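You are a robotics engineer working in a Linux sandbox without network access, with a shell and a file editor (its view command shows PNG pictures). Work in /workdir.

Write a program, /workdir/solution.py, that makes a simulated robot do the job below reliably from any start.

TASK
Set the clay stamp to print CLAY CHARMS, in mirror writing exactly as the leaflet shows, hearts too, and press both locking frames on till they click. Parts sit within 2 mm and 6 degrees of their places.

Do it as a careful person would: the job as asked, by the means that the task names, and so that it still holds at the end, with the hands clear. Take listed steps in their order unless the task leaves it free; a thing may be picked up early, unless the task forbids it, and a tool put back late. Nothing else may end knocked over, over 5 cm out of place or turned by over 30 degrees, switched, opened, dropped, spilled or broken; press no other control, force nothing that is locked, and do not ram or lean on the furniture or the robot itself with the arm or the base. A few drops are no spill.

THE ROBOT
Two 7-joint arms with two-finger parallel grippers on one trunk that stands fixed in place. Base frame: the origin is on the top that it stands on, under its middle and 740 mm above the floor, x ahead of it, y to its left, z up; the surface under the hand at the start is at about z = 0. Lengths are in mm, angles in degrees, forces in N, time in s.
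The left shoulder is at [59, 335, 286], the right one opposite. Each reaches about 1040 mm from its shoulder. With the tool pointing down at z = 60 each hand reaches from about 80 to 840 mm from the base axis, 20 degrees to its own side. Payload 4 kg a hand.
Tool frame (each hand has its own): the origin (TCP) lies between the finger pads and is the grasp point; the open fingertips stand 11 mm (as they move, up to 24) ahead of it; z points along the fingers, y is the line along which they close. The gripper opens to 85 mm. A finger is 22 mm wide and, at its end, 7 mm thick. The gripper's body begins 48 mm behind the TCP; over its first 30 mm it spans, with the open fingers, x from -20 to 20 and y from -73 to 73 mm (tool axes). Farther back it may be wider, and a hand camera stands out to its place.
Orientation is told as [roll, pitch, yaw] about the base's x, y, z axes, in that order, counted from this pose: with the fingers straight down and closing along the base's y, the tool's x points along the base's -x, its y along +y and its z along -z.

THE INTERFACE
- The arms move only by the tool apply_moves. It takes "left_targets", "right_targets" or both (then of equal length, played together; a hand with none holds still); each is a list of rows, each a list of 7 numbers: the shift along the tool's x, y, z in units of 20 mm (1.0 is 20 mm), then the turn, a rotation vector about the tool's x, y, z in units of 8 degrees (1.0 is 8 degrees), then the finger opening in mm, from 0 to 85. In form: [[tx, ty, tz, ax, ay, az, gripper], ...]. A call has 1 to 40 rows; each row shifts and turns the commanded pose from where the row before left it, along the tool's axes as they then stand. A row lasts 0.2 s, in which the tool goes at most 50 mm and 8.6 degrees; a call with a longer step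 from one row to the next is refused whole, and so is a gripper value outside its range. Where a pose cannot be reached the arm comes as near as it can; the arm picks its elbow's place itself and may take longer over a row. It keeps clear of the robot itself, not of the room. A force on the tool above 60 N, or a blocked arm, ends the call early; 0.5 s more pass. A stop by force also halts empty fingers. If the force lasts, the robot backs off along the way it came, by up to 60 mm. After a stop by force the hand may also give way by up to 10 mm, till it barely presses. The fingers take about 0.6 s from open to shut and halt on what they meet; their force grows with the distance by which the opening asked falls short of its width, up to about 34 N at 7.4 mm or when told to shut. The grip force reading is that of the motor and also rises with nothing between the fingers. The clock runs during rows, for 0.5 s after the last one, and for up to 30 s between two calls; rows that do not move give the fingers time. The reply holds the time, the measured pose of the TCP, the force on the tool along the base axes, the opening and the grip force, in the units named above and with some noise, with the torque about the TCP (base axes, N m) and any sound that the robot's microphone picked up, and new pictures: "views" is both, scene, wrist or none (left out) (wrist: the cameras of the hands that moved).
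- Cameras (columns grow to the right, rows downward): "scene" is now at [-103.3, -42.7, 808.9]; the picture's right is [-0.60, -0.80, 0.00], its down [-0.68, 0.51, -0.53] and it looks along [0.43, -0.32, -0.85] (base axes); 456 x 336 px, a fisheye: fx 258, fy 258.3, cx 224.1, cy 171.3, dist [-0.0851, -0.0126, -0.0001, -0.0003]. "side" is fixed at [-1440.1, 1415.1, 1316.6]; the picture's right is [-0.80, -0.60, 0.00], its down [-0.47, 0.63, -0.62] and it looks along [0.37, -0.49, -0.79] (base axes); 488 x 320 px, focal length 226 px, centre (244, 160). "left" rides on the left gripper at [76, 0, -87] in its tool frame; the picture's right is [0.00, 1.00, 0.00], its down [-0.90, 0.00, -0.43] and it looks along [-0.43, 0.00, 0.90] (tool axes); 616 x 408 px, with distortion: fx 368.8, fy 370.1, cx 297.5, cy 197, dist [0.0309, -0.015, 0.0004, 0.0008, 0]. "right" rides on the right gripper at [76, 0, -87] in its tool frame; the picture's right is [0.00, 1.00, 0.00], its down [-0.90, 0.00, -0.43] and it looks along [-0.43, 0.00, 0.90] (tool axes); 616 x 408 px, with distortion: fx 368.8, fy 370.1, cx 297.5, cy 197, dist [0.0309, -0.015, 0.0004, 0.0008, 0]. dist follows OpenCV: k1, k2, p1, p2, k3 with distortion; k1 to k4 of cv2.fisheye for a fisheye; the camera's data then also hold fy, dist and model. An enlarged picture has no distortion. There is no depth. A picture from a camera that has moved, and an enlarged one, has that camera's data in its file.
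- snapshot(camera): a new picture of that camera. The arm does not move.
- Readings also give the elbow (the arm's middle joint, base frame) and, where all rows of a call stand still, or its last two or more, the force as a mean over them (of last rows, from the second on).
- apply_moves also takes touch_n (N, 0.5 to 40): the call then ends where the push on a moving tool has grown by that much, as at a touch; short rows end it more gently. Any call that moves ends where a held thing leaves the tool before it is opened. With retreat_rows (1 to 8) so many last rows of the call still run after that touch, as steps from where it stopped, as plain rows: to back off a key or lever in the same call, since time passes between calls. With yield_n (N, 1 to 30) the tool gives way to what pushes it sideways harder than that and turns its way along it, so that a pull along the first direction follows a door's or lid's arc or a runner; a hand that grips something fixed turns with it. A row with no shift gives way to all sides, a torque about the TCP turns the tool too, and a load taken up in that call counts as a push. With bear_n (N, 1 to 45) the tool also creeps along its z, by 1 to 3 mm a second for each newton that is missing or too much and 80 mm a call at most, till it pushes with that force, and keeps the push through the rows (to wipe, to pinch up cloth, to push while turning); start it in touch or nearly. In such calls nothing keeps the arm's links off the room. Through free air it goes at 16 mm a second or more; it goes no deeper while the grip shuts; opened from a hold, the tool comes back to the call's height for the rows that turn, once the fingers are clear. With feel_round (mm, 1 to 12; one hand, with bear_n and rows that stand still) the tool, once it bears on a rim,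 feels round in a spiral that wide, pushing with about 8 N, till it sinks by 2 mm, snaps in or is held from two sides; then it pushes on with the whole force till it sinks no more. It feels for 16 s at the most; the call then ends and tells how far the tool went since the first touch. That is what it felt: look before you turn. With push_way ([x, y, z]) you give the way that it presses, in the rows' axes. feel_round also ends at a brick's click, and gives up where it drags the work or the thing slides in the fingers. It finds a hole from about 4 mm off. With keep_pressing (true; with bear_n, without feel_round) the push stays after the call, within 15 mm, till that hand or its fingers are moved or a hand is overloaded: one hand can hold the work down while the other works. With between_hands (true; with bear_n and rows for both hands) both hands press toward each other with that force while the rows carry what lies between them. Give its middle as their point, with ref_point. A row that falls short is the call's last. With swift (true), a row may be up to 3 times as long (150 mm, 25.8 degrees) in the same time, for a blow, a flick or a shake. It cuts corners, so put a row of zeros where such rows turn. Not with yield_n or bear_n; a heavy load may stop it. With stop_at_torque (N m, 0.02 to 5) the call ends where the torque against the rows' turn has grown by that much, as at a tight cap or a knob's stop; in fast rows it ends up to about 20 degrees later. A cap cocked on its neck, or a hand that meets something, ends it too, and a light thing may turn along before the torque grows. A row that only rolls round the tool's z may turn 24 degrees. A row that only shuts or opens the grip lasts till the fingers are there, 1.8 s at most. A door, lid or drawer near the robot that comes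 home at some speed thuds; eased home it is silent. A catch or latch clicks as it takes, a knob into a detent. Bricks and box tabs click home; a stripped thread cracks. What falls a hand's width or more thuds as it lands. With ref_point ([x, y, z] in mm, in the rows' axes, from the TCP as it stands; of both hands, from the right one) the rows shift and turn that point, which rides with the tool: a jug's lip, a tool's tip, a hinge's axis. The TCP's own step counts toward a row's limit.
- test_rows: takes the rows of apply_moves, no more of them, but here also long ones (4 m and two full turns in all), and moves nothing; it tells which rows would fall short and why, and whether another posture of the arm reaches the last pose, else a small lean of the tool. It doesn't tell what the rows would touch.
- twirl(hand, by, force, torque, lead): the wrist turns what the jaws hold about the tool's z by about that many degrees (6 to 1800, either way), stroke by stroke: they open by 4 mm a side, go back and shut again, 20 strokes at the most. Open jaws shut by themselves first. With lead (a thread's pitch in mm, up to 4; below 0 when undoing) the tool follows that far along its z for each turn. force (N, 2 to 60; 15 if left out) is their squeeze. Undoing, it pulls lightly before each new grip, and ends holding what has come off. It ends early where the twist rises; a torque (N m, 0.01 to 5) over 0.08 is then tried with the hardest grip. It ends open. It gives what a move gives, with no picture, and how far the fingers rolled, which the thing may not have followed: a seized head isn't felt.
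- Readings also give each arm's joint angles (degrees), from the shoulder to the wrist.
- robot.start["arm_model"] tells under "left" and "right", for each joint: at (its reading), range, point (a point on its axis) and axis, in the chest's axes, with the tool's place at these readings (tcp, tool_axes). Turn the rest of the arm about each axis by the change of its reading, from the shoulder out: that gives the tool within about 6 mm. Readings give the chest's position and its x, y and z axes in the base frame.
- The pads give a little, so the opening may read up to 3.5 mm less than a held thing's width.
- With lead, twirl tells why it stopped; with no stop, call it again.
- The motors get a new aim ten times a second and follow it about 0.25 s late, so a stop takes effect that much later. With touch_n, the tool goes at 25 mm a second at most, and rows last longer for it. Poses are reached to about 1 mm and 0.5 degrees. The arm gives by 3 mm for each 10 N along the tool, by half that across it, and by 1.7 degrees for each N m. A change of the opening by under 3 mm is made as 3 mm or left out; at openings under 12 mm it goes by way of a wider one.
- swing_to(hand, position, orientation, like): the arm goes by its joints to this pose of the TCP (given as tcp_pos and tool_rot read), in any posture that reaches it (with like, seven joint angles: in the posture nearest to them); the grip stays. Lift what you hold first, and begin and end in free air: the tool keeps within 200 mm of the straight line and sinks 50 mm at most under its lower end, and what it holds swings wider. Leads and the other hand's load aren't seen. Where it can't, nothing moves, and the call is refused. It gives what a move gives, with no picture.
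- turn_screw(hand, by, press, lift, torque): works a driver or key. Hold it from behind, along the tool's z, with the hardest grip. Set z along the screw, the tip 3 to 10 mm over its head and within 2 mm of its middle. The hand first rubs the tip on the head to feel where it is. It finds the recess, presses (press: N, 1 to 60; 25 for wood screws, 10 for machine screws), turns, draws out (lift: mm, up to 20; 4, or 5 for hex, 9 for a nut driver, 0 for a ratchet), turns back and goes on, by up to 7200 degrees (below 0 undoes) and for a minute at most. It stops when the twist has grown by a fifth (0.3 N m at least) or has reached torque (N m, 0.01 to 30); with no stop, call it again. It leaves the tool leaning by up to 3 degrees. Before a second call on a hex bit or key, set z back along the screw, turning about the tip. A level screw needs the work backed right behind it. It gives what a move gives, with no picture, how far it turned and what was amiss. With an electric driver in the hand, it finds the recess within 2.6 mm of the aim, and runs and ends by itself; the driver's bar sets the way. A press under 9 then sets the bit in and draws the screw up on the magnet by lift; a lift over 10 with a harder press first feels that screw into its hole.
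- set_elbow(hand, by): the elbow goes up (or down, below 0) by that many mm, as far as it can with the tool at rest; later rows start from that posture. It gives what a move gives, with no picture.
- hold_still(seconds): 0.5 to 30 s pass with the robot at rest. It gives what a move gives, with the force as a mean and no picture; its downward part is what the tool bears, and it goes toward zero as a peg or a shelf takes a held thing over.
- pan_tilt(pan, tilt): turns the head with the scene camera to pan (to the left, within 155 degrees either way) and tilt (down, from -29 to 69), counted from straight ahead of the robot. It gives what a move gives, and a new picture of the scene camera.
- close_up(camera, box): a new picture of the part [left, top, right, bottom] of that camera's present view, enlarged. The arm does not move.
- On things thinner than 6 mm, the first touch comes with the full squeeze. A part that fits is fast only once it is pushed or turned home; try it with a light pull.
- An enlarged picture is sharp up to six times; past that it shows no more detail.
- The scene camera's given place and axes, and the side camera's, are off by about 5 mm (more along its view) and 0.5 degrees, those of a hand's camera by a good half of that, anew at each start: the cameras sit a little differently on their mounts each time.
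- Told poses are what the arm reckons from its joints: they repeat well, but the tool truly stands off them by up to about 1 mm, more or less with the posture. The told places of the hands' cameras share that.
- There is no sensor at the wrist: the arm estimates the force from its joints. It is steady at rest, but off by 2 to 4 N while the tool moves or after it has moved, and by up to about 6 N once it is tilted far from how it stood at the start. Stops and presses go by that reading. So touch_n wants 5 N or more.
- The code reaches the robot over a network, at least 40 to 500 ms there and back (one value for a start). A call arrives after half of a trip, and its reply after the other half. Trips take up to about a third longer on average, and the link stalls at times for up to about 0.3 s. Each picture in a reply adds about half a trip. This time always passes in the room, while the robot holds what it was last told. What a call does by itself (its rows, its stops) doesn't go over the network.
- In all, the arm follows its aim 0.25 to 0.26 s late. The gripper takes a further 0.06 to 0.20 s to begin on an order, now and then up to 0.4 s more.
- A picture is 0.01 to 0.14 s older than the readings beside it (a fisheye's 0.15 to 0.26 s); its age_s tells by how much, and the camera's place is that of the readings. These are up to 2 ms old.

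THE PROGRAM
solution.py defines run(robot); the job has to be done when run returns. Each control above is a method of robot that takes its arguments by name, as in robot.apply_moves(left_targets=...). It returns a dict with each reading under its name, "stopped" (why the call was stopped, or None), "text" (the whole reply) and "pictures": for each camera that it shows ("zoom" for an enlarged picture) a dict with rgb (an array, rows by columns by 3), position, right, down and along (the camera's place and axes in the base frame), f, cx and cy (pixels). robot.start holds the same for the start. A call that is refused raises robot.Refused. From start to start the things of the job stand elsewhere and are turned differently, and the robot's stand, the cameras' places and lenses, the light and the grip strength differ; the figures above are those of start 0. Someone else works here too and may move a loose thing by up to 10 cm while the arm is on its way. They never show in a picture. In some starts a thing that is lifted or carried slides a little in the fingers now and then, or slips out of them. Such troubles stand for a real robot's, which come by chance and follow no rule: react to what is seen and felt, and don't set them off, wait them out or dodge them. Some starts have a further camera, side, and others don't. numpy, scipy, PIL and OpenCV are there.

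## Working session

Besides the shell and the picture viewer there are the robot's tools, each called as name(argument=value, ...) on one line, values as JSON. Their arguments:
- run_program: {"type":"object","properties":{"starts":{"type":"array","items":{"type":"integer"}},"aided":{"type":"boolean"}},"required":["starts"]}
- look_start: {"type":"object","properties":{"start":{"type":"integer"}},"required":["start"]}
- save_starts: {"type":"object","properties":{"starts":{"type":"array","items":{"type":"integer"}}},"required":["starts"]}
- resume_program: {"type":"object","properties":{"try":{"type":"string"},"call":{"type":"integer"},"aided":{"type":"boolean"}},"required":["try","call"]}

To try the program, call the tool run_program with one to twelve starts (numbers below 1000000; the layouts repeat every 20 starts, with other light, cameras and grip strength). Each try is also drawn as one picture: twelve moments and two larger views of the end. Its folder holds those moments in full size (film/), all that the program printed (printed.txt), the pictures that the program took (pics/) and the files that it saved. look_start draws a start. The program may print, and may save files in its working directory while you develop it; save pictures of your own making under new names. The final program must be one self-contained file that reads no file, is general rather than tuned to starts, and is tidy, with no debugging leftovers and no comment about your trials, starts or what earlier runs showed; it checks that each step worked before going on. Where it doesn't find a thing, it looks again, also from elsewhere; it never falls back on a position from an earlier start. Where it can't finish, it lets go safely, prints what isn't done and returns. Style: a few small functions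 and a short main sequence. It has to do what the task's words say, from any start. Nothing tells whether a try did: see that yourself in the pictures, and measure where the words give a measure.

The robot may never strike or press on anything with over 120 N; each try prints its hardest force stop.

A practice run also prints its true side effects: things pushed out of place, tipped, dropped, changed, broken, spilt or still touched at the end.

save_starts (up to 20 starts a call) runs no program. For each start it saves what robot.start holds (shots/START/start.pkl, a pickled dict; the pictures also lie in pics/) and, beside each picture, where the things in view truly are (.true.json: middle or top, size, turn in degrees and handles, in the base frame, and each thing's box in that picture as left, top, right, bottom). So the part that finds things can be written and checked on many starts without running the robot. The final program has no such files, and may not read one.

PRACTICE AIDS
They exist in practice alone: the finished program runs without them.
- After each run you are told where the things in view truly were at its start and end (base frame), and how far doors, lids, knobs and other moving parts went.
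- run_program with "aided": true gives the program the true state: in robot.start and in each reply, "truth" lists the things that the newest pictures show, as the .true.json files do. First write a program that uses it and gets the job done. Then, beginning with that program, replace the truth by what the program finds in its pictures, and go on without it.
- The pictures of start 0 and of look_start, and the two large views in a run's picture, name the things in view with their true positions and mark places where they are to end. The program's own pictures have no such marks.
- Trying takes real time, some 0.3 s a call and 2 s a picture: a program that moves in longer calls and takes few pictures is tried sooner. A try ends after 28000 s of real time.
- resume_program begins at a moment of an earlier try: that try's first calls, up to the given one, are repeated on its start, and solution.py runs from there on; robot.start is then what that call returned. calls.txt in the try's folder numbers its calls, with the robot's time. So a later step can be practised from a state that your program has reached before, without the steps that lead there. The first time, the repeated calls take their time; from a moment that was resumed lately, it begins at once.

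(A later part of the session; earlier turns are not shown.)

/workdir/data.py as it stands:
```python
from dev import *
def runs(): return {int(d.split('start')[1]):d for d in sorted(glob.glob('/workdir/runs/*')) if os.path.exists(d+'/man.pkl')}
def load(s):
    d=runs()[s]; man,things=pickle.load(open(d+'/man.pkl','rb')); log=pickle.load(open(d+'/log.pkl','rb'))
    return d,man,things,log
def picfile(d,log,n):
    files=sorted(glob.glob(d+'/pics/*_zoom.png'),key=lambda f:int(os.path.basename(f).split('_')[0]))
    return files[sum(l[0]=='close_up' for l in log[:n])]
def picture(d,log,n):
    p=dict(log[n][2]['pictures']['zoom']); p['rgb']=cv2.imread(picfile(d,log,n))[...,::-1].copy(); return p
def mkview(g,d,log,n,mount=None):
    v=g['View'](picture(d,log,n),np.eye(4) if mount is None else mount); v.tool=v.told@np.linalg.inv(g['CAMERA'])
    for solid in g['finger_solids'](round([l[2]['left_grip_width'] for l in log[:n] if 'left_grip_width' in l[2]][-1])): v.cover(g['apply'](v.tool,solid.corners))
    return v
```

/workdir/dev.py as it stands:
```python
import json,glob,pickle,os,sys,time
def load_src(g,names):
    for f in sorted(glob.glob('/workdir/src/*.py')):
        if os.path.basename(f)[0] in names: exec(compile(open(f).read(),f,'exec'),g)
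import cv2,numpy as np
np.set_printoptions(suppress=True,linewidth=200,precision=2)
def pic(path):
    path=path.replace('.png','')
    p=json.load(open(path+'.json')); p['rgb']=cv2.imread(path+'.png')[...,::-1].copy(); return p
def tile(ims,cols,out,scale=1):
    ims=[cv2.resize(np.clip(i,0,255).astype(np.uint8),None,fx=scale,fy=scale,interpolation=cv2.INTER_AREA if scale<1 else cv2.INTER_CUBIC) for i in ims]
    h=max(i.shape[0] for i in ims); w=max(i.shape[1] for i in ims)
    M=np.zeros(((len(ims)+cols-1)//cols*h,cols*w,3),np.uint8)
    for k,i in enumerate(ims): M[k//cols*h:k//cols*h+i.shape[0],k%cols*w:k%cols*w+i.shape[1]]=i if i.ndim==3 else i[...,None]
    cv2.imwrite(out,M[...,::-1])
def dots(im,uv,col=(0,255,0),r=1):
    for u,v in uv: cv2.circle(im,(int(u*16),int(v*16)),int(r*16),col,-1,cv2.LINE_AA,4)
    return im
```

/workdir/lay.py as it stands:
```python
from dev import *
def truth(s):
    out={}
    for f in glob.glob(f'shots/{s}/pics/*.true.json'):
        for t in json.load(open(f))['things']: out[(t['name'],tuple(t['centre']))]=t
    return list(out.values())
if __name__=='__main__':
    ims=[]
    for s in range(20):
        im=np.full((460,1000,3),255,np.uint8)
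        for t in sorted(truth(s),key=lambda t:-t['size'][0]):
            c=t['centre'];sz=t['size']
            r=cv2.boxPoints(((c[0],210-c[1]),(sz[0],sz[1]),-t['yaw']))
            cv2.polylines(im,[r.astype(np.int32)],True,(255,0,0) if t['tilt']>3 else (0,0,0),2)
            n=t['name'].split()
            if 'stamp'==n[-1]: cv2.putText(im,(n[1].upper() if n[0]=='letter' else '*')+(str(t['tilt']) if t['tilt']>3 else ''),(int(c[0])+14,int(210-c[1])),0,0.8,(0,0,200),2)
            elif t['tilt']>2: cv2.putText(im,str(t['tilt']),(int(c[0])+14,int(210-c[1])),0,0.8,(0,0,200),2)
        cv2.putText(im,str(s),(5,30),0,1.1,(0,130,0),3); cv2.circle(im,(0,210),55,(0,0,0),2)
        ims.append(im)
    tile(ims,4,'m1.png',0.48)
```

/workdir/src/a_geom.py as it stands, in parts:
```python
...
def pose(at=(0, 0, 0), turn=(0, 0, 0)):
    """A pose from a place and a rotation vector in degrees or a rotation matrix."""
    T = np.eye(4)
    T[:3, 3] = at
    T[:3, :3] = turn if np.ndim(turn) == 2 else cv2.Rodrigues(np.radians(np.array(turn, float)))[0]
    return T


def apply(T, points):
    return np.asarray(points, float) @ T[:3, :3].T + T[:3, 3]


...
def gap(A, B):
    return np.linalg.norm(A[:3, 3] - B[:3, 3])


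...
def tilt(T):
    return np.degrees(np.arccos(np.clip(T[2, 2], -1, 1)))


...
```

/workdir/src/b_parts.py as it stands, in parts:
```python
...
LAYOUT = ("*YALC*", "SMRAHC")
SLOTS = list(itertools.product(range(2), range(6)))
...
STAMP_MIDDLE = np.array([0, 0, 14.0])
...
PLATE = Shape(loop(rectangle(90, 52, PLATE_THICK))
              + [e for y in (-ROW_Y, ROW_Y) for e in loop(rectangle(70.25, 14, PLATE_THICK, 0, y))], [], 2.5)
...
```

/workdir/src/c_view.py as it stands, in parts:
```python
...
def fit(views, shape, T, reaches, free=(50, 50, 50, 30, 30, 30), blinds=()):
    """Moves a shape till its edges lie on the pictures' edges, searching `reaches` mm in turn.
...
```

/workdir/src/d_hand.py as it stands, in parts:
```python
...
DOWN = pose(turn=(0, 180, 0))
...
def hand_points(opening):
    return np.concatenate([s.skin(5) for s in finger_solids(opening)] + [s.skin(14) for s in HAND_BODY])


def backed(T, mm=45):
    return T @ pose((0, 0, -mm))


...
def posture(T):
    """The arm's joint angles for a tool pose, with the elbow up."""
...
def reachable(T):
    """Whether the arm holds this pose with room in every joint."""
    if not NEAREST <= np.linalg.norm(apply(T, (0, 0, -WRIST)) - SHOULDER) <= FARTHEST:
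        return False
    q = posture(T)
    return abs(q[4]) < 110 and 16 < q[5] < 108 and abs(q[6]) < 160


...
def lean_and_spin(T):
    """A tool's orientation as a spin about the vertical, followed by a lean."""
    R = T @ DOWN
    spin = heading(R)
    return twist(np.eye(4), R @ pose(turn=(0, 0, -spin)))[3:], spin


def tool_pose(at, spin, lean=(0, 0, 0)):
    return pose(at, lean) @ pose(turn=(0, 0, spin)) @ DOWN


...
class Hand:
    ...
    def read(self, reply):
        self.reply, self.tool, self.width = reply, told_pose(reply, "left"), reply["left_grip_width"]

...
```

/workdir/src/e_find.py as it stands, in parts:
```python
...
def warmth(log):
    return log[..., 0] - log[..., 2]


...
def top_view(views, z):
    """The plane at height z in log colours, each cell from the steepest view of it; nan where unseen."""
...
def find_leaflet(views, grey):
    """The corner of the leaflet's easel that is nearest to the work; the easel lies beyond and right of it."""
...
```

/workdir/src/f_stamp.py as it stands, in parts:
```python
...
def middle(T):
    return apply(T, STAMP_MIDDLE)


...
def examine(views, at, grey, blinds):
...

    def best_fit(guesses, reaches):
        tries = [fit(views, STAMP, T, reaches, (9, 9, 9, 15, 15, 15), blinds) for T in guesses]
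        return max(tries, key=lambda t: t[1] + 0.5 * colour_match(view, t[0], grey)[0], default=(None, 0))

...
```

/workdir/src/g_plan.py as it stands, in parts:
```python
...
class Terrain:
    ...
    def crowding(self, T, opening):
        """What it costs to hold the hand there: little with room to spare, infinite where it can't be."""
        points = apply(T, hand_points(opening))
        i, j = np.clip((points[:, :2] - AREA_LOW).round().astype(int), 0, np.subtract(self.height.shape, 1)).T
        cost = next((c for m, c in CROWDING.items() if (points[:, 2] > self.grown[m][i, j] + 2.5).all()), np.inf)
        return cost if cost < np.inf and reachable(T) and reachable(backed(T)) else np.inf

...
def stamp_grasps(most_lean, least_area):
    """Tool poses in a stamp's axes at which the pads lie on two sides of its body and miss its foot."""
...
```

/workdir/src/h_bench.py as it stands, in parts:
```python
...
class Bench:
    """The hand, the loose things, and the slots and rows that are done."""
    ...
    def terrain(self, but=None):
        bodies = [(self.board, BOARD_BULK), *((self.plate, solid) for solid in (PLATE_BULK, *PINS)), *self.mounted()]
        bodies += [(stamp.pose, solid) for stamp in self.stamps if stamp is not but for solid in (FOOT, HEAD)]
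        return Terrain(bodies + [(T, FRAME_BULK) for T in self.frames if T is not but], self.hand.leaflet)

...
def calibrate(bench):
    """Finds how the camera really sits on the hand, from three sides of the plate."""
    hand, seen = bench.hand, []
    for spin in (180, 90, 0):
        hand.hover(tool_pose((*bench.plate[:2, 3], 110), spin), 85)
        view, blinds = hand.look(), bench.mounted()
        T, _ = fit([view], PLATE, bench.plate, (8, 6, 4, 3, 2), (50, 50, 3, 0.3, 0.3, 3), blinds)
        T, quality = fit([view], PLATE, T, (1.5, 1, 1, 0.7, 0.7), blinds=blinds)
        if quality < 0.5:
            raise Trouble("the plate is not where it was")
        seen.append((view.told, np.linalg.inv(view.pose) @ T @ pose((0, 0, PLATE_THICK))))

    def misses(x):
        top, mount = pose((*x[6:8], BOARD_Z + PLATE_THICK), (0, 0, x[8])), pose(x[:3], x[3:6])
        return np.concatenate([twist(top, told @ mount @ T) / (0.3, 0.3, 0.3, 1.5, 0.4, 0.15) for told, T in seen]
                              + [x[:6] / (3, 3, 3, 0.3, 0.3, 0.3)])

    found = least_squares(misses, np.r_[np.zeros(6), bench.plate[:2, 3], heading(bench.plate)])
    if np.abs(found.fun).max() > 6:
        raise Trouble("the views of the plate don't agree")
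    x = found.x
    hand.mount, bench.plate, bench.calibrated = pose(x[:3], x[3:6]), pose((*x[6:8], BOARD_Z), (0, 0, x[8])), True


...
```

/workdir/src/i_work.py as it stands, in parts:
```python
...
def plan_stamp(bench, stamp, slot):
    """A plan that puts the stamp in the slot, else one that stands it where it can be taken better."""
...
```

View /workdir/m1.png

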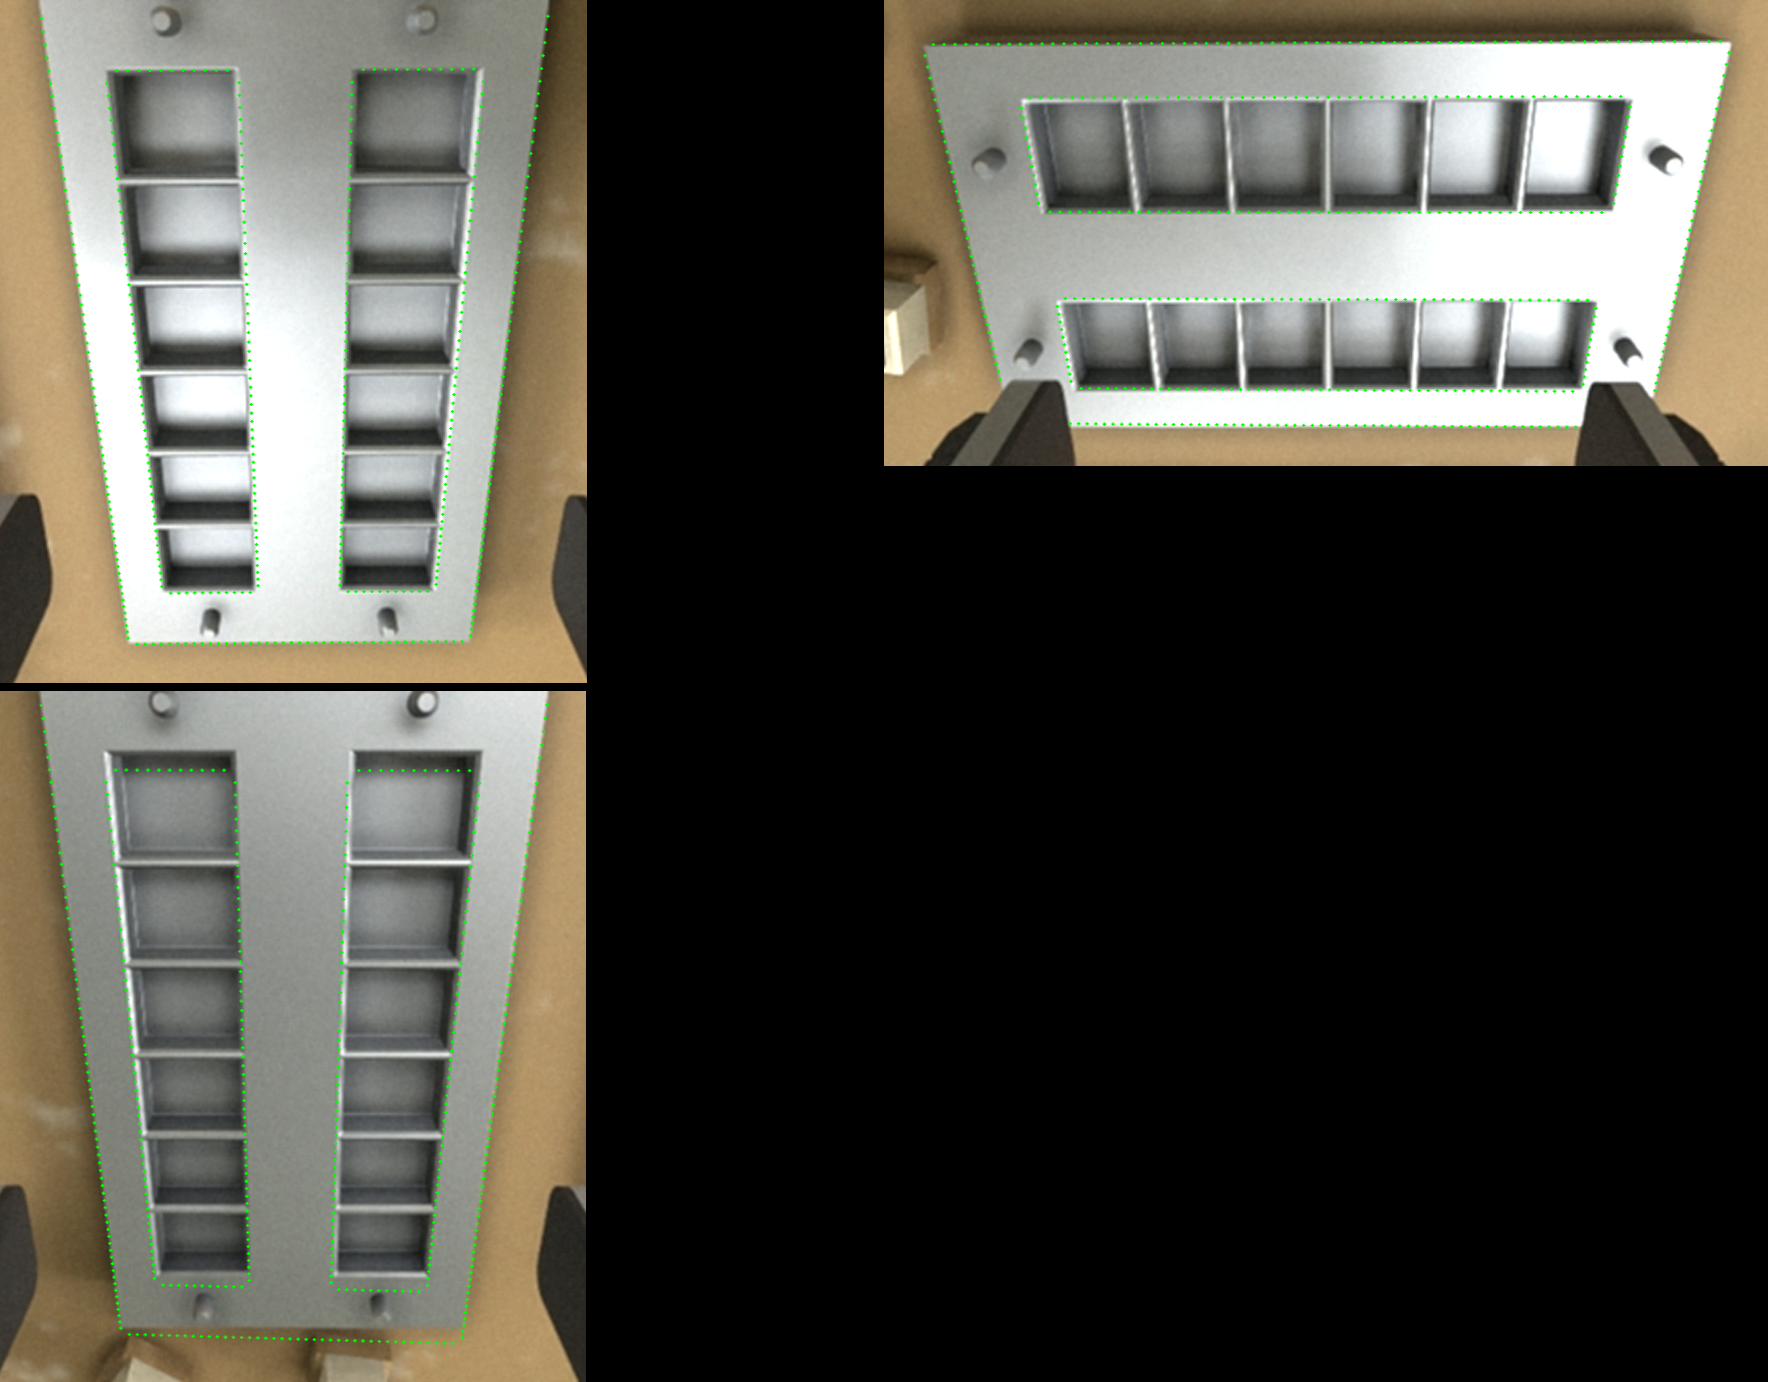

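```bash
cd /workdir && python - <<'E'
p='src/c_view.py'; s=open(p).read()
s+='''

def best_fit(views, shape, guesses, *args, **options):
    return max((fit(views, shape, T, *args, **options) for T in guesses), key=lambda found: found[1])


def shifted(T, xs, ys=(0,), zs=(0,)):
    return [T @ pose(shift) for shift in itertools.product(xs, ys, zs)]
'''
open(p,'w').write(s)
p='src/f_stamp.py'; s=open(p).read()
s=s.replace("def best_fit(guesses, reaches)","def likeliest(guesses, reaches)").replace("best_fit(","likeliest(")
open(p,'w').write(s)
p='src/h_bench.py'; s=open(p).read()
s=s.replace('''        T, _ = fit([view], PLATE, bench.plate, (8, 6, 4, 3, 2), (50, 50, 3, 0.3, 0.3, 3), blinds)
        T, quality = fit([view], PLATE, T, (1.5, 1, 1, 0.7, 0.7), blinds=blinds)
''','''        T, _ = fit([view], PLATE, bench.plate, (8, 6, 4, 3, 2), (50, 50, 3, 0.3, 0.3, 3), blinds)
        T, quality = best_fit([view], PLATE, shifted(T, range(-8, 9, 2), (-3, 0, 3)), (2, 1.5, 1, 1, 0.7, 0.7),
                              (9, 9, 3, 0.3, 1, 3), blinds)
''')
open(p,'w').write(s)
E
time python t10.py
```

```text
maxres 1.2 0 [-3.47 -1.7  -2.21  0.06 -0.07  0.01] plate err [0.21 0.57] -0.2
    tumbled 90 [ 0.39  0.33 -0.21] tilt 90.2 lowest -0.3 1.6s
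    survey err [0.25 1.45 0.  ] [0.76 1.69 0.  ]
maxres 1.4 1 [ 0.85  2.32 -3.34 -0.24 -0.2  -0.11] plate err [-0.12 -0.23] 0.1
    tumbled 45 [ 0.13 -0.31 -0.59] tilt 44.6 lowest -0.5 1.5s
    survey err [0.46 0.75 0.  ] [0.69 1.14 0.  ]
maxres 0.9 2 [-0.3   0.17 -1.4  -0.15 -0.06 -0.03] plate err [ 0.15 -0.16] 0.3
    survey err [ 1.84 -0.88 -0.  ] [2.2  1.33 0.  ]
maxres 1.0 5 [-0.89 -2.08 -2.71 -0.3  -0.07 -0.02] plate err [0.1  0.44] 0.2
    survey err [0.61 0.87 0.  ] [1.07 1.52 0.  ]
maxres 1.5 7 [ 1.68 -2.21 -4.4   0.06 -0.03 -0.04] plate err [-0.12  0.65] 0.1
    tumbled 30 [ 0.03  0.19 -0.24] tilt 29.8 lowest -0.0 2.8s
    survey err [ 0.71  1.3  -0.  ] [0.86 1.46 0.  ]
maxres 0.5 9 [-0.07 -1.52 -0.11  0.04 -0.09 -0.04] plate err [-0.81  0.  ] 0.1
    survey err [-0.8   0.07 -0.  ] [1.17 0.5  0.  ]
maxres 1.4 13 [ 0.76 -2.81 -3.29  0.02 -0.25 -0.13] plate err [-0.21 -0.66] -0.0
    tumbled 101 [ 0.4  -0.27 -0.17] tilt 101.1 lowest -0.7 2.0s
    survey err [-0.27 -1.19  0.  ] [0.6  1.45 0.  ]
maxres 1.0 14 [-0.86  0.21 -2.67 -0.03 -0.1  -0.03] plate err [1.25 0.13] 0.3
    tumbled 101 [ 1.17 -0.13 -1.52] tilt 101.4 lowest -1.0 2.5s
    survey err [ 1.85  0.04 -0.  ] [2.   0.56 0.  ]
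maxres 1.1 15 [-0.16 -0.01  3.21 -0.16  0.    0.01] plate err [0.11 0.26] -0.1
    tumbled 101 [ 0.55 -0.24  0.31] tilt 101.3 lowest -0.2 2.9s
    survey err [ 1.25 -0.09  0.  ] [1.46 0.29 0.  ]
maxres 0.8 17 [-0.53 -0.53 -0.21 -0.11 -0.13 -0.06] plate err [ 0.26 -0.1 ] 0.3
    tumbled 90 [ 0.57  0.26 -0.37] tilt 89.7 lowest -0.5 2.3s
    tumbled 101 [ 0.83 -0.05  0.65] tilt 101.5 lowest 0.2 2.8s
    survey err [ 1.04 -0.18  0.  ] [1.41 0.8  0.  ]
maxres 1.1 18 [ 1.32  1.83 -0.98 -0.16 -0.15 -0.09] plate err [ 0.09 -0.08] 0.6
    tumbled 90 [-0.22 -0.48 -0.32] tilt 90.9 lowest -0.5 2.5s
    survey err [0.13 1.73 0.  ] [0.27 1.91 0.  ]
maxres 1.0 19 [ 1.55  2.14 -1.71 -0.   -0.09 -0.07] plate err [-0.5   0.17] 0.1
    tumbled 101 [-0.69  0.38  0.24] tilt 101.5 lowest 0.7 2.8s
    survey err [-1.02  0.03 -0.  ] [1.26 0.31 0.  ]
real	1m15.762s
user	1m15.585s
sys	0m0.533s
```

```bash
cd /workdir && python - <<'E'
from lay import *
for t in truth(17): print(t)
E
```

```text
{'name': 'steel stamp plate', 'centre': [470.0, -40.0, 22.0], 'size': [180.0, 104.0, 26.0], 'yaw': 180.0, 'tilt': 0, 'foot_top_z': [9.0, 35.0], 'box': [21, 59, 158, 215]}
{'name': 'heart stamp', 'centre': [652.0, -21.0, 23.0], 'size': [20.0, 25.0, 28.0], 'yaw': 113.0, 'tilt': 0, 'foot_top_z': [9.0, 37.0]}
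{'name': 'letter c stamp', 'centre': [194.0, -83.0, 23.0], 'size': [20.0, 25.0, 28.0], 'yaw': -97.0, 'tilt': 0, 'foot_top_z': [9.0, 37.0]}
{'name': 'letter l stamp', 'centre': [125.0, -77.0, 23.0], 'size': [20.0, 25.0, 28.0], 'yaw': -128.0, 'tilt': 0, 'foot_top_z': [9.0, 37.0]}
{'name': 'letter a stamp', 'centre': [611.0, -50.0, 23.0], 'size': [20.0, 25.0, 28.0], 'yaw': -15.0, 'tilt': 0, 'foot_top_z': [9.0, 37.0], 'box': [102, 234, 128, 261]}
{'name': 'letter y stamp', 'centre': [731.0, -171.0, 23.0], 'size': [20.0, 25.0, 28.0], 'yaw': -71.0, 'tilt': 0, 'foot_top_z': [9.0, 37.0], 'box': [32, 304, 63, 330]}
{'name': 'heart stamp', 'centre': [324.0, 142.0, 10.0], 'size': [20.0, 25.0, 28.0], 'yaw': -25.0, 'tilt': 90, 'foot_top_z': [0.0, 20.0], 'box': [231, -14, 263, 16]}
{'name': 'letter c stamp', 'centre': [314.0, -35.0, 23.0], 'size': [20.0, 25.0, 28.0], 'yaw': -113.0, 'tilt': 0, 'foot_top_z': [9.0, 37.0], 'box': [42, -16, 80, 6]}
{'name': 'letter h stamp', 'centre': [834.0, 30.0, 23.0], 'size': [20.0, 25.0, 28.0], 'yaw': -152.0, 'tilt': 0, 'foot_top_z': [9.0, 37.0], 'box': [184, 354, 207, 380]}
{'name': 'letter a stamp', 'centre': [625.0, -100.0, 23.0], 'size': [20.0, 25.0, 28.0], 'yaw': -173.0, 'tilt': 0, 'foot_top_z': [9.0, 37.0], 'box': [63, 244, 95, 269]}
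{'name': 'letter r stamp', 'centre': [309.0, -206.0, 11.0], 'size': [20.0, 25.0, 28.0], 'yaw': 23.0, 'tilt': 101, 'foot_top_z': [-4.0, 27.0]}
{'name': 'letter m stamp', 'centre': [626.0, 54.0, 23.0], 'size': [20.0, 25.0, 28.0], 'yaw': -40.0, 'tilt': 0, 'foot_top_z': [9.0, 37.0], 'box': [182, 242, 209, 270]}
{'name': 'letter s stamp', 'centre': [125.0, 117.0, 23.0], 'size': [20.0, 25.0, 28.0], 'yaw': -102.0, 'tilt': 0, 'foot_top_z': [9.0, 37.0]}
{'name': 'locking frame', 'centre': [470.0, -145.0, 14.0], 'size': [174.0, 32.0, 10.0], 'yaw': -180.0, 'tilt': 0, 'foot_top_z': [9.0, 19.0], 'box': [-21, 62, 47, 210]}
{'name': 'locking frame', 'centre': [470.0, 70.0, 14.0], 'size': [174.0, 32.0, 10.0], 'yaw': -180.0, 'tilt': 0, 'foot_top_z': [9.0, 19.0], 'box': [167, 62, 215, 209]}
{'name': 'stamp ware board', 'centre': [470.0, -30.0, 5.0], 'size': [800.0, 300.0, 9.0], 'yaw': 180.0, 'tilt': 0, 'foot_top_z': [0.0, 9.0], 'box': [-22, -16, 255, 377]}
```

```bash
cd /workdir && cat > t13.py <<'E'
from lay import *
load_src(globals(),'abcdefghi')
def mkbench(s,rng=None):
    b=Bench.__new__(Bench); b.filled=set(); b.locked=set(); b.stamps=[]; b.frames=[]
    class H: pass
    b.hand=H(); b.hand.leaflet=np.array([614,-196.]); b.hand.aim=tool_pose((470,-40,100),180)
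    for t in truth(s):
        c=np.array(t['centre']); n=t['name'].split()
        if t['size'][0]==180: b.plate=pose((*c[:2],9),(0,0,t['yaw']))
        elif t['size'][0]==800: b.board=pose((*c[:2],0),(0,0,t['yaw']))
        elif n[-1]=='frame': b.frames.append(pose(c-(0,0,5),(0,0,t['yaw'])))
        elif n[-1]=='stamp':
            g=n[1].upper() if n[0]=='letter' else '*'
            yaw=t['yaw'] if rng is None else rng.uniform(0,360)
            rest={0:(0,0,0),90:(0,90,0),101:(101.5,0,0)}.get(t['tilt'],(t['tilt'],0,0))
            T=pose(c,(0,0,yaw))@pose(turn=rest)@pose(-STAMP_MIDDLE)
            b.stamps.append(Stamp(T,g))
    return b
if __name__=='__main__':
  for s in eval(sys.argv[1]):
    b=mkbench(s); out=[]; t0=time.time(); tm=0
    for slot in SLOTS:
        g=LAYOUT[slot[0]][slot[1]]
        for k in range(5):
            c=[x for x in b.stamps if x.glyph==g]
            if not c: out.append(g+'?'); b.filled.add(slot); break
            st=min(c,key=lambda x:tilt(x.pose)*10+gap(x.pose,b.plate)); t1=time.time()
            try: plan,direct=plan_stamp(b,st,slot)
            except Trouble as e: out.append('%s FAIL %s'%(g,st.pose[:3,3])); break
            tm=max(tm,time.time()-t1)
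            b.stamps=[x for x in b.stamps if x is not st]
            lean=tilt(st.pose@plan.grasp.pose@DOWN); b.hand.aim=plan.target@plan.grasp.pose
            out.append('%s%s%.1f%s'%(g,'' if direct else '>%d>'%tilt(plan.target),plan.cost,'/%d'%lean if lean>2 else ''))
            if direct: b.filled.add(slot); break
            b.stamps.append(Stamp(plan.target,g))
    print(s,' '.join(out),'| %.0fs max %.1f'%(time.time()-t0,tm),flush=True)
E
(python t13.py "range(0,10)" > o1.txt 2>&1 & python t13.py "range(10,20)" > o2.txt 2>&1; wait; cat o1.txt o2.txt)
```

```text
0 *0.2 Y>0>1.2/29 Y0.3 A0.5 L0.2 C0.5 *0.4 S0.2 M0.3 R0.5 A1.1/10 H>0>1.4/39 H0.5 C>90>0.8/10 C>0>3.1/30 C0.5 | 3s max 0.5
1 *0.3 Y3.2/19 A0.7 L>0>0.7/25 L0.5 C0.4 *0.2 S0.3 M0.4 R0.5 A? H0.9/10 C0.4 | 2s max 0.3
2 *0.3 Y>0>1.1/29 Y0.2 A0.3 L0.4 C0.4 *0.4 S0.3 M0.9 R0.5 A0.4 H>0>0.6/19 H0.3 C0.4 | 3s max 0.4
Traceback (most recent call last):
  File "/workdir/t13.py", line 28, in <module>
    try: plan,direct=plan_stamp(b,st,slot)
                     ~~~~~~~~~~^^^^^^^^^^^
  File "/workdir/src/i_work.py", line 87, in plan_stamp
    terrain, tool, glyph = bench.terrain(but=stamp), bench.hand.aim, LAYOUT[slot[0]][slot[1]]
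                           ~~~~~~~~~~~~~^^^^^^^^^^^
  File "/workdir/src/h_bench.py", line 35, in terrain
    bodies = [(self.board, BOARD_BULK), *((self.plate, solid) for solid in (PLATE_BULK, *PINS)), *self.mounted()]
               ^^^^^^^^^^
AttributeError: 'Bench' object has no attribute 'board'
Traceback (most recent call last):
  File "/workdir/t13.py", line 28, in <module>
    try: plan,direct=plan_stamp(b,st,slot)
                     ~~~~~~~~~~^^^^^^^^^^^
  File "/workdir/src/i_work.py", line 87, in plan_stamp
    terrain, tool, glyph = bench.terrain(but=stamp), bench.hand.aim, LAYOUT[slot[0]][slot[1]]
                           ~~~~~~~~~~~~~^^^^^^^^^^^
  File "/workdir/src/h_bench.py", line 35, in terrain
    bodies = [(self.board, BOARD_BULK), *((self.plate, solid) for solid in (PLATE_BULK, *PINS)), *self.mounted()]
               ^^^^^^^^^^
AttributeError: 'Bench' object has no attribute 'board'
```

```bash
cd /workdir && sed -i 's/b.hand=H(); /b.hand=H(); b.board=pose((470,-30,0)); b.plate=pose((470,-40,9),(0,0,180)); /' t13.py && (python t13.py "range(3,10)" > o1.txt 2>&1 & python t13.py "range(10,20)" > o2.txt 2>&1; wait; cat o1.txt o2.txt)
```

```text
3 *0.1 Y>0>0.7/19 Y0.3 A0.6 L0.4 C0.4 *1.1/10 S0.1 M0.4 R0.5 A>0>0.2/10 A0.4 H>0>1.5/39 H0.5 C0.8 | 4s max 0.6
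4 *0.1 Y FAIL [ 773. -171.    9.] A0.3 L1.1/10 C0.6 *0.3 S0.1 M0.1 R0.4 A1.0/10 H3.7/19 C0.3 | 4s max 0.3
5 *0.2 Y>0>0.9/29 Y0.7 A0.4 L0.5 C0.4 *0.4 S0.1 M0.5 R0.3 A0.5 H>0>0.9/30 H0.3 C0.5 | 3s max 0.4
6 *0.3 Y>0>0.9/30 Y0.3 A0.5 L0.5 C0.5 *0.1 S0.1 M0.4 R0.5 A0.4 H0.8/10 C0.4 | 2s max 0.4
7 *0.3 Y1.3/10 A1.7/10 L0.2 C0.5 *0.3 S0.1 M1.0/10 R0.3 A0.2 H>0>0.6/19 H0.5 C1.3/31 | 3s max 0.3
8 *0.3 Y>0>0.9/30 Y0.5 A0.5 L0.5 C0.6 *0.5 S? M0.5 R0.4 A0.4 H3.2/19 C0.7 | 3s max 0.4
9 *0.1 Y3.3/19 A0.6 L? C0.5 *1.1/10 S>0>0.3 S0.3 M0.3 R0.5 A0.4 H>0>0.6/19 H0.5 C0.4 | 2s max 0.3
10 *0.3 Y>0>1.0/29 Y0.4 A0.5 L0.4 C0.5 *0.3 S0.2 M0.2 R0.4 A0.4 H3.5/19 C0.4 | 2s max 0.4
11 *0.3 Y3.4/19 A0.6 L0.2 C0.3 *0.3 S0.0 M0.1 R0.5 A? H0.8/10 C0.2 | 1s max 0.2
12 *0.4/10 Y>0>1.2/29 Y0.3 A0.5 L0.4 C0.5 *0.4 S0.0 M0.2 R>0>2.8/59 R0.4 A0.2 H>0>0.6/19 H0.3 C0.1 | 2s max 0.4
13 *0.3 Y3.5/19 A0.4 L0.2 C0.4 *0.4 S>0>2.8/41 S0.3 M0.3 R0.5 A1.2/10 H0.5 C1.0/10 | 2s max 0.6
14 *0.0 Y>0>1.6/39 Y0.6 A3.5/20 L0.2 C0.2 *>0>4.0/41 *0.7 S0.2 M0.4 R0.4 A>0>0.4/10 A0.4 H>0>0.9/30 H0.3 C0.5 | 4s max 0.7
15 *0.6/10 Y>0>0.7/20 Y0.4 A1.0 L0.4 C0.5 *0.4 S>0>2.7/61 S0.3 M0.3 R0.3 A0.4 H>0>0.4/19 H0.5 C0.1 | 3s max 0.6
16 *0.6/10 Y>0>1.7/40 Y0.6 A0.4 L0.5 C0.4 *0.5 S0.2 M0.5 R0.4 A0.3 H0.4 C0.5 | 2s max 0.6
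17 *0.2 Y>0>1.2/29 Y0.3 A0.8 L0.3 C0.5 * FAIL [311.31 147.92  10.  ] S0.6/10 M0.6 R>101>0.4 R>101>0.2 R>101>0.2 R>101>0.2 R>101>0.2 A0.1 H>0>0.9/30 H0.5 C0.4 | 7s max 0.7
18 *0.6/10 Y>0>3.8/59 Y0.4 A0.6 L0.3 C0.8 *0.3 S0.3 M0.3 R>0>2.9/30 R0.4 A>0>0.3/10 A0.5 H3.5/20 C0.2 | 3s max 0.7
19 *0.5/10 Y>0>0.4/20 Y0.4 A0.6 L>101>0.5 L>0>3.5/51 L0.4 C0.5 *? S0.1 M0.4 R0.3 A0.4 H>0>0.4/20 H0.5 C0.2 | 4s max 0.8
```

```bash
cd /workdir && cat > t14.py <<'E'
from t13 import *
b=mkbench(17); st=[x for x in b.stamps if x.glyph=='*' and tilt(x.pose)>20][0]
b=mkbench(int(sys.argv[1])); st=[x for x in b.stamps if np.linalg.norm(middle(x.pose)[:2]-eval(sys.argv[2]))<20][0]
ter=b.terrain(but=st)
for g in stamp_grasps(100,80):
    T=st.pose@g.pose
    if tilt(T@DOWN)<float(sys.argv[3]) and g.cost<0.7:
        pts=apply(T,hand_points(g.width+7)); i,j=np.clip((pts[:, :2] - AREA_LOW).round().astype(int), 0, np.subtract(ter.height.shape, 1)).T
        c=pts[:,2]-ter.grown[3][i,j]
        print('%.2f'%g.cost,T[:3,3],lean_and_spin(T)[0],'%.0f'%lean_and_spin(T)[1],ter.crowding(T,g.width+7),reachable(T),reachable(backed(T)),posture(T).round(),'%.1f'%c.min(),pts[c.argmin()].round())
E
python t14.py 17 "(324,142)" 5 | awk 'NR%3==0' | head -20; python t14.py 4 "(773,-171)" 45 | awk 'NR%25==0' | head -40
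```

```text
0.39 [332.16 138.2   31.53] [-0. -0.  0.] -25 inf False False [ 36.  33.   0. 127.   0.  19. 169.] -1.6 [334. 115.   7.]
0.12 [332.16 138.2   28.53] [-0. -0.  0.] -25 inf False False [ 36.  34.   0. 127.   0.  19. 169.] -4.6 [334. 115.   4.]
0.58 [333.97 137.35  31.53] [-0.  0.  0.] 155 inf True True [ 36.  34.   0. 127.  -0.  20. -11.] -1.6 [338. 121.   7.]
0.60 [335.78 136.51  28.53] [-0.  0.  0.] 155 inf True True [ 36.  34.   0. 126.  -0.  19. -11.] -4.6 [340. 120.   4.]
0.37 [ 765.7  -171.51   46.06] [  2.79 -39.9   -0.  ] 4 inf False True [ 46.  83.   0.  17.  36.  57. 117.] -32.0 [ 725. -248.   70.]
0.53 [ 772.49 -163.71   48.65] [-29.93  -2.09   0.  ] -86 inf False False [  26.   85.    0.    6.  -27.   74. -116.] 13.3 [ 752. -168.   22.]
0.07 [ 773.53 -178.52   45.05] [29.93  2.09 -0.  ] 94 inf False False [ 43.  86.   0.   6.  21. 110.  47.] -586.9 [ 741. -390.  313.]
0.30 [ 773.51 -178.35   48.24] [19.95  1.4  -0.  ] 94 inf False False [ 41.  84.   0.   6.  15. 104.  47.] -99.0 [ 756. -300.   81.]
0.22 [ 773.18 -173.57   46.79] [19.95  1.4  -0.  ] 94 inf False False [ 40.  84.   0.   6.  15. 104.  47.] -94.4 [ 756. -296.   80.]
0.39 [ 772.88 -169.23   49.56] [-9.98 -0.7   0.  ] -86 inf False False [  32.   83.    0.    6.   -8.   85. -126.] 14.9 [ 752. -164.   24.]
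0.17 [ 773.72 -170.95   46.95] [ 0.7  -9.98 -0.  ] 4 inf False False [ 38.  83.   0.   6.   7.  84. 138.] -8.3 [ 751. -246.   91.]
0.55 [ 772.72 -167.01   49.53] [ 0.  0. -0.] 94 inf False False [35. 83.  0.  6.  0. 91. 51.] -15.0 [ 754. -271.  122.]
0.52 [ 765.02 -171.56   46.53] [-0.  0.  0.] -176 inf False False [ 36.  83.   0.   6.  -0.  91. -40.] -4.5 [ 750. -246.   95.]
0.20 [ 772.72 -167.01   46.53] [-0. -0.  0.] -86 inf False False [  35.   83.    0.    6.   -0.   91. -129.] 13.4 [ 753. -179.   22.]
0.27 [ 769.27 -171.26   49.21] [ 0.7  -9.98  0.  ] -176 inf False False [ 38.  83.   0.   6.   7.  84. -42.] -6.0 [ 746. -246.   93.]
0.07 [ 773.09 -172.25   46.6 ] [9.98 0.7  0.  ] -86 inf False False [  38.   83.    0.    6.    7.   97. -131.] 12.0 [ 753. -180.   21.]
0.33 [ 782.22 -170.36   47.55] [-1.4  19.95 -0.  ] 4 inf False False [ 31.  84.   0.   6. -12. 106. 143.] -5.7 [ 822. -241.   86.]
0.07 [ 773.57 -179.2    44.73] [19.95  1.4   0.  ] -86 inf False False [  41.   84.    0.    6.   14.  103. -133.] 3.8 [ 718. -247.  104.]
0.29 [ 772.25 -160.26   46.65] [-29.93  -2.09  -0.  ] 94 inf False False [ 26.  85.   0.   6. -27.  74.  64.] 11.3 [ 793. -161.   20.]
0.21 [ 773.4  -176.79   46.05] [29.93  2.09  0.  ] -86 inf False False [  43.   86.    0.    6.   21.  110. -133.] -586.5 [ 741. -388.  314.]
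0.48 [ 762.25 -171.75   47.07] [  2.79 -39.9    0.  ] -176 inf False True [ 46.  82.   0.  19.  36.  56. -64.] -31.0 [ 721. -248.   71.]
0.66 [ 773.4  -176.77   47.34] [39.9   2.79  0.  ] -86 inf False False [  44.   88.    0.    6.   28.  116. -133.] -676.0 [ 741. -389.  224.]
```

```bash
cd /workdir && cat > t15.py <<'E'
from data import *
load_src(globals(),'abcdefghi')
import lay
for s in sorted(runs()):
    d,man,things,log=load(s)
    views=[mkview(globals(),d,log,m[0]) for m in man if m[1]=='survey']
    grey=np.nanpercentile(warmth(top_view(views,0)),30)
    print(s,find_leaflet(views,grey),[(t['name'][7:9],t['centre'][:2]) for t in things if t['size'][0]==20 and t['centre'][0]>600 and t['centre'][1]<-125])
    if s==17: cv2.imwrite('m1.png',np.clip(np.nan_to_num(np.exp(top_view(views,0))-12)*1.3,0,255).astype(np.uint8)[...,::-1].transpose(1,0,2)[::-1].repeat(2,0).repeat(2,1))
for s in range(20): print(s,[(t['name'][7:9],t['centre'][:2],t['yaw']) for t in lay.truth(s) if t['size'][0]==20 and t['centre'][0]>640 and t['centre'][1]<-140])
E
python t15.py
```

```text
0 [ 646. -206.] [('y ', [747.0, -132.0])]
1 [ 646. -210.] []
2 [ 646. -214.] [('y ', [744.0, -149.0])]
5 [ 642. -210.] []
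7 [ 634. -204.] [('y ', [626.0, -171.0])]
9 [ 646. -212.] [('ta', [632.0, -128.0]), ('y ', [730.0, -126.0])]
13 [ 614. -204.] []
14 [ 640. -212.] [('y ', [794.0, -156.0])]
15 [ 646. -202.] [('y ', [735.0, -157.0])]
17 [ 646. -206.] [('y ', [731.0, -171.0])]
18 [ 688. -214.] []
19 [ 644. -196.] []
0 []
1 []
2 [('y ', [744.0, -149.0], 167.0)]
3 [('y ', [659.0, -164.0], -80.0)]
4 [('y ', [773.0, -171.0], 4.0)]
5 []
6 []
7 []
8 []
9 []
10 [('y ', [793.0, -146.0], -135.0)]
11 [('y ', [655.0, -165.0], 118.0)]
12 []
13 []
14 [('y ', [794.0, -156.0], -158.0)]
15 [('y ', [735.0, -157.0], 65.0)]
16 []
17 [('y ', [731.0, -171.0], -71.0)]
18 []
19 []
```

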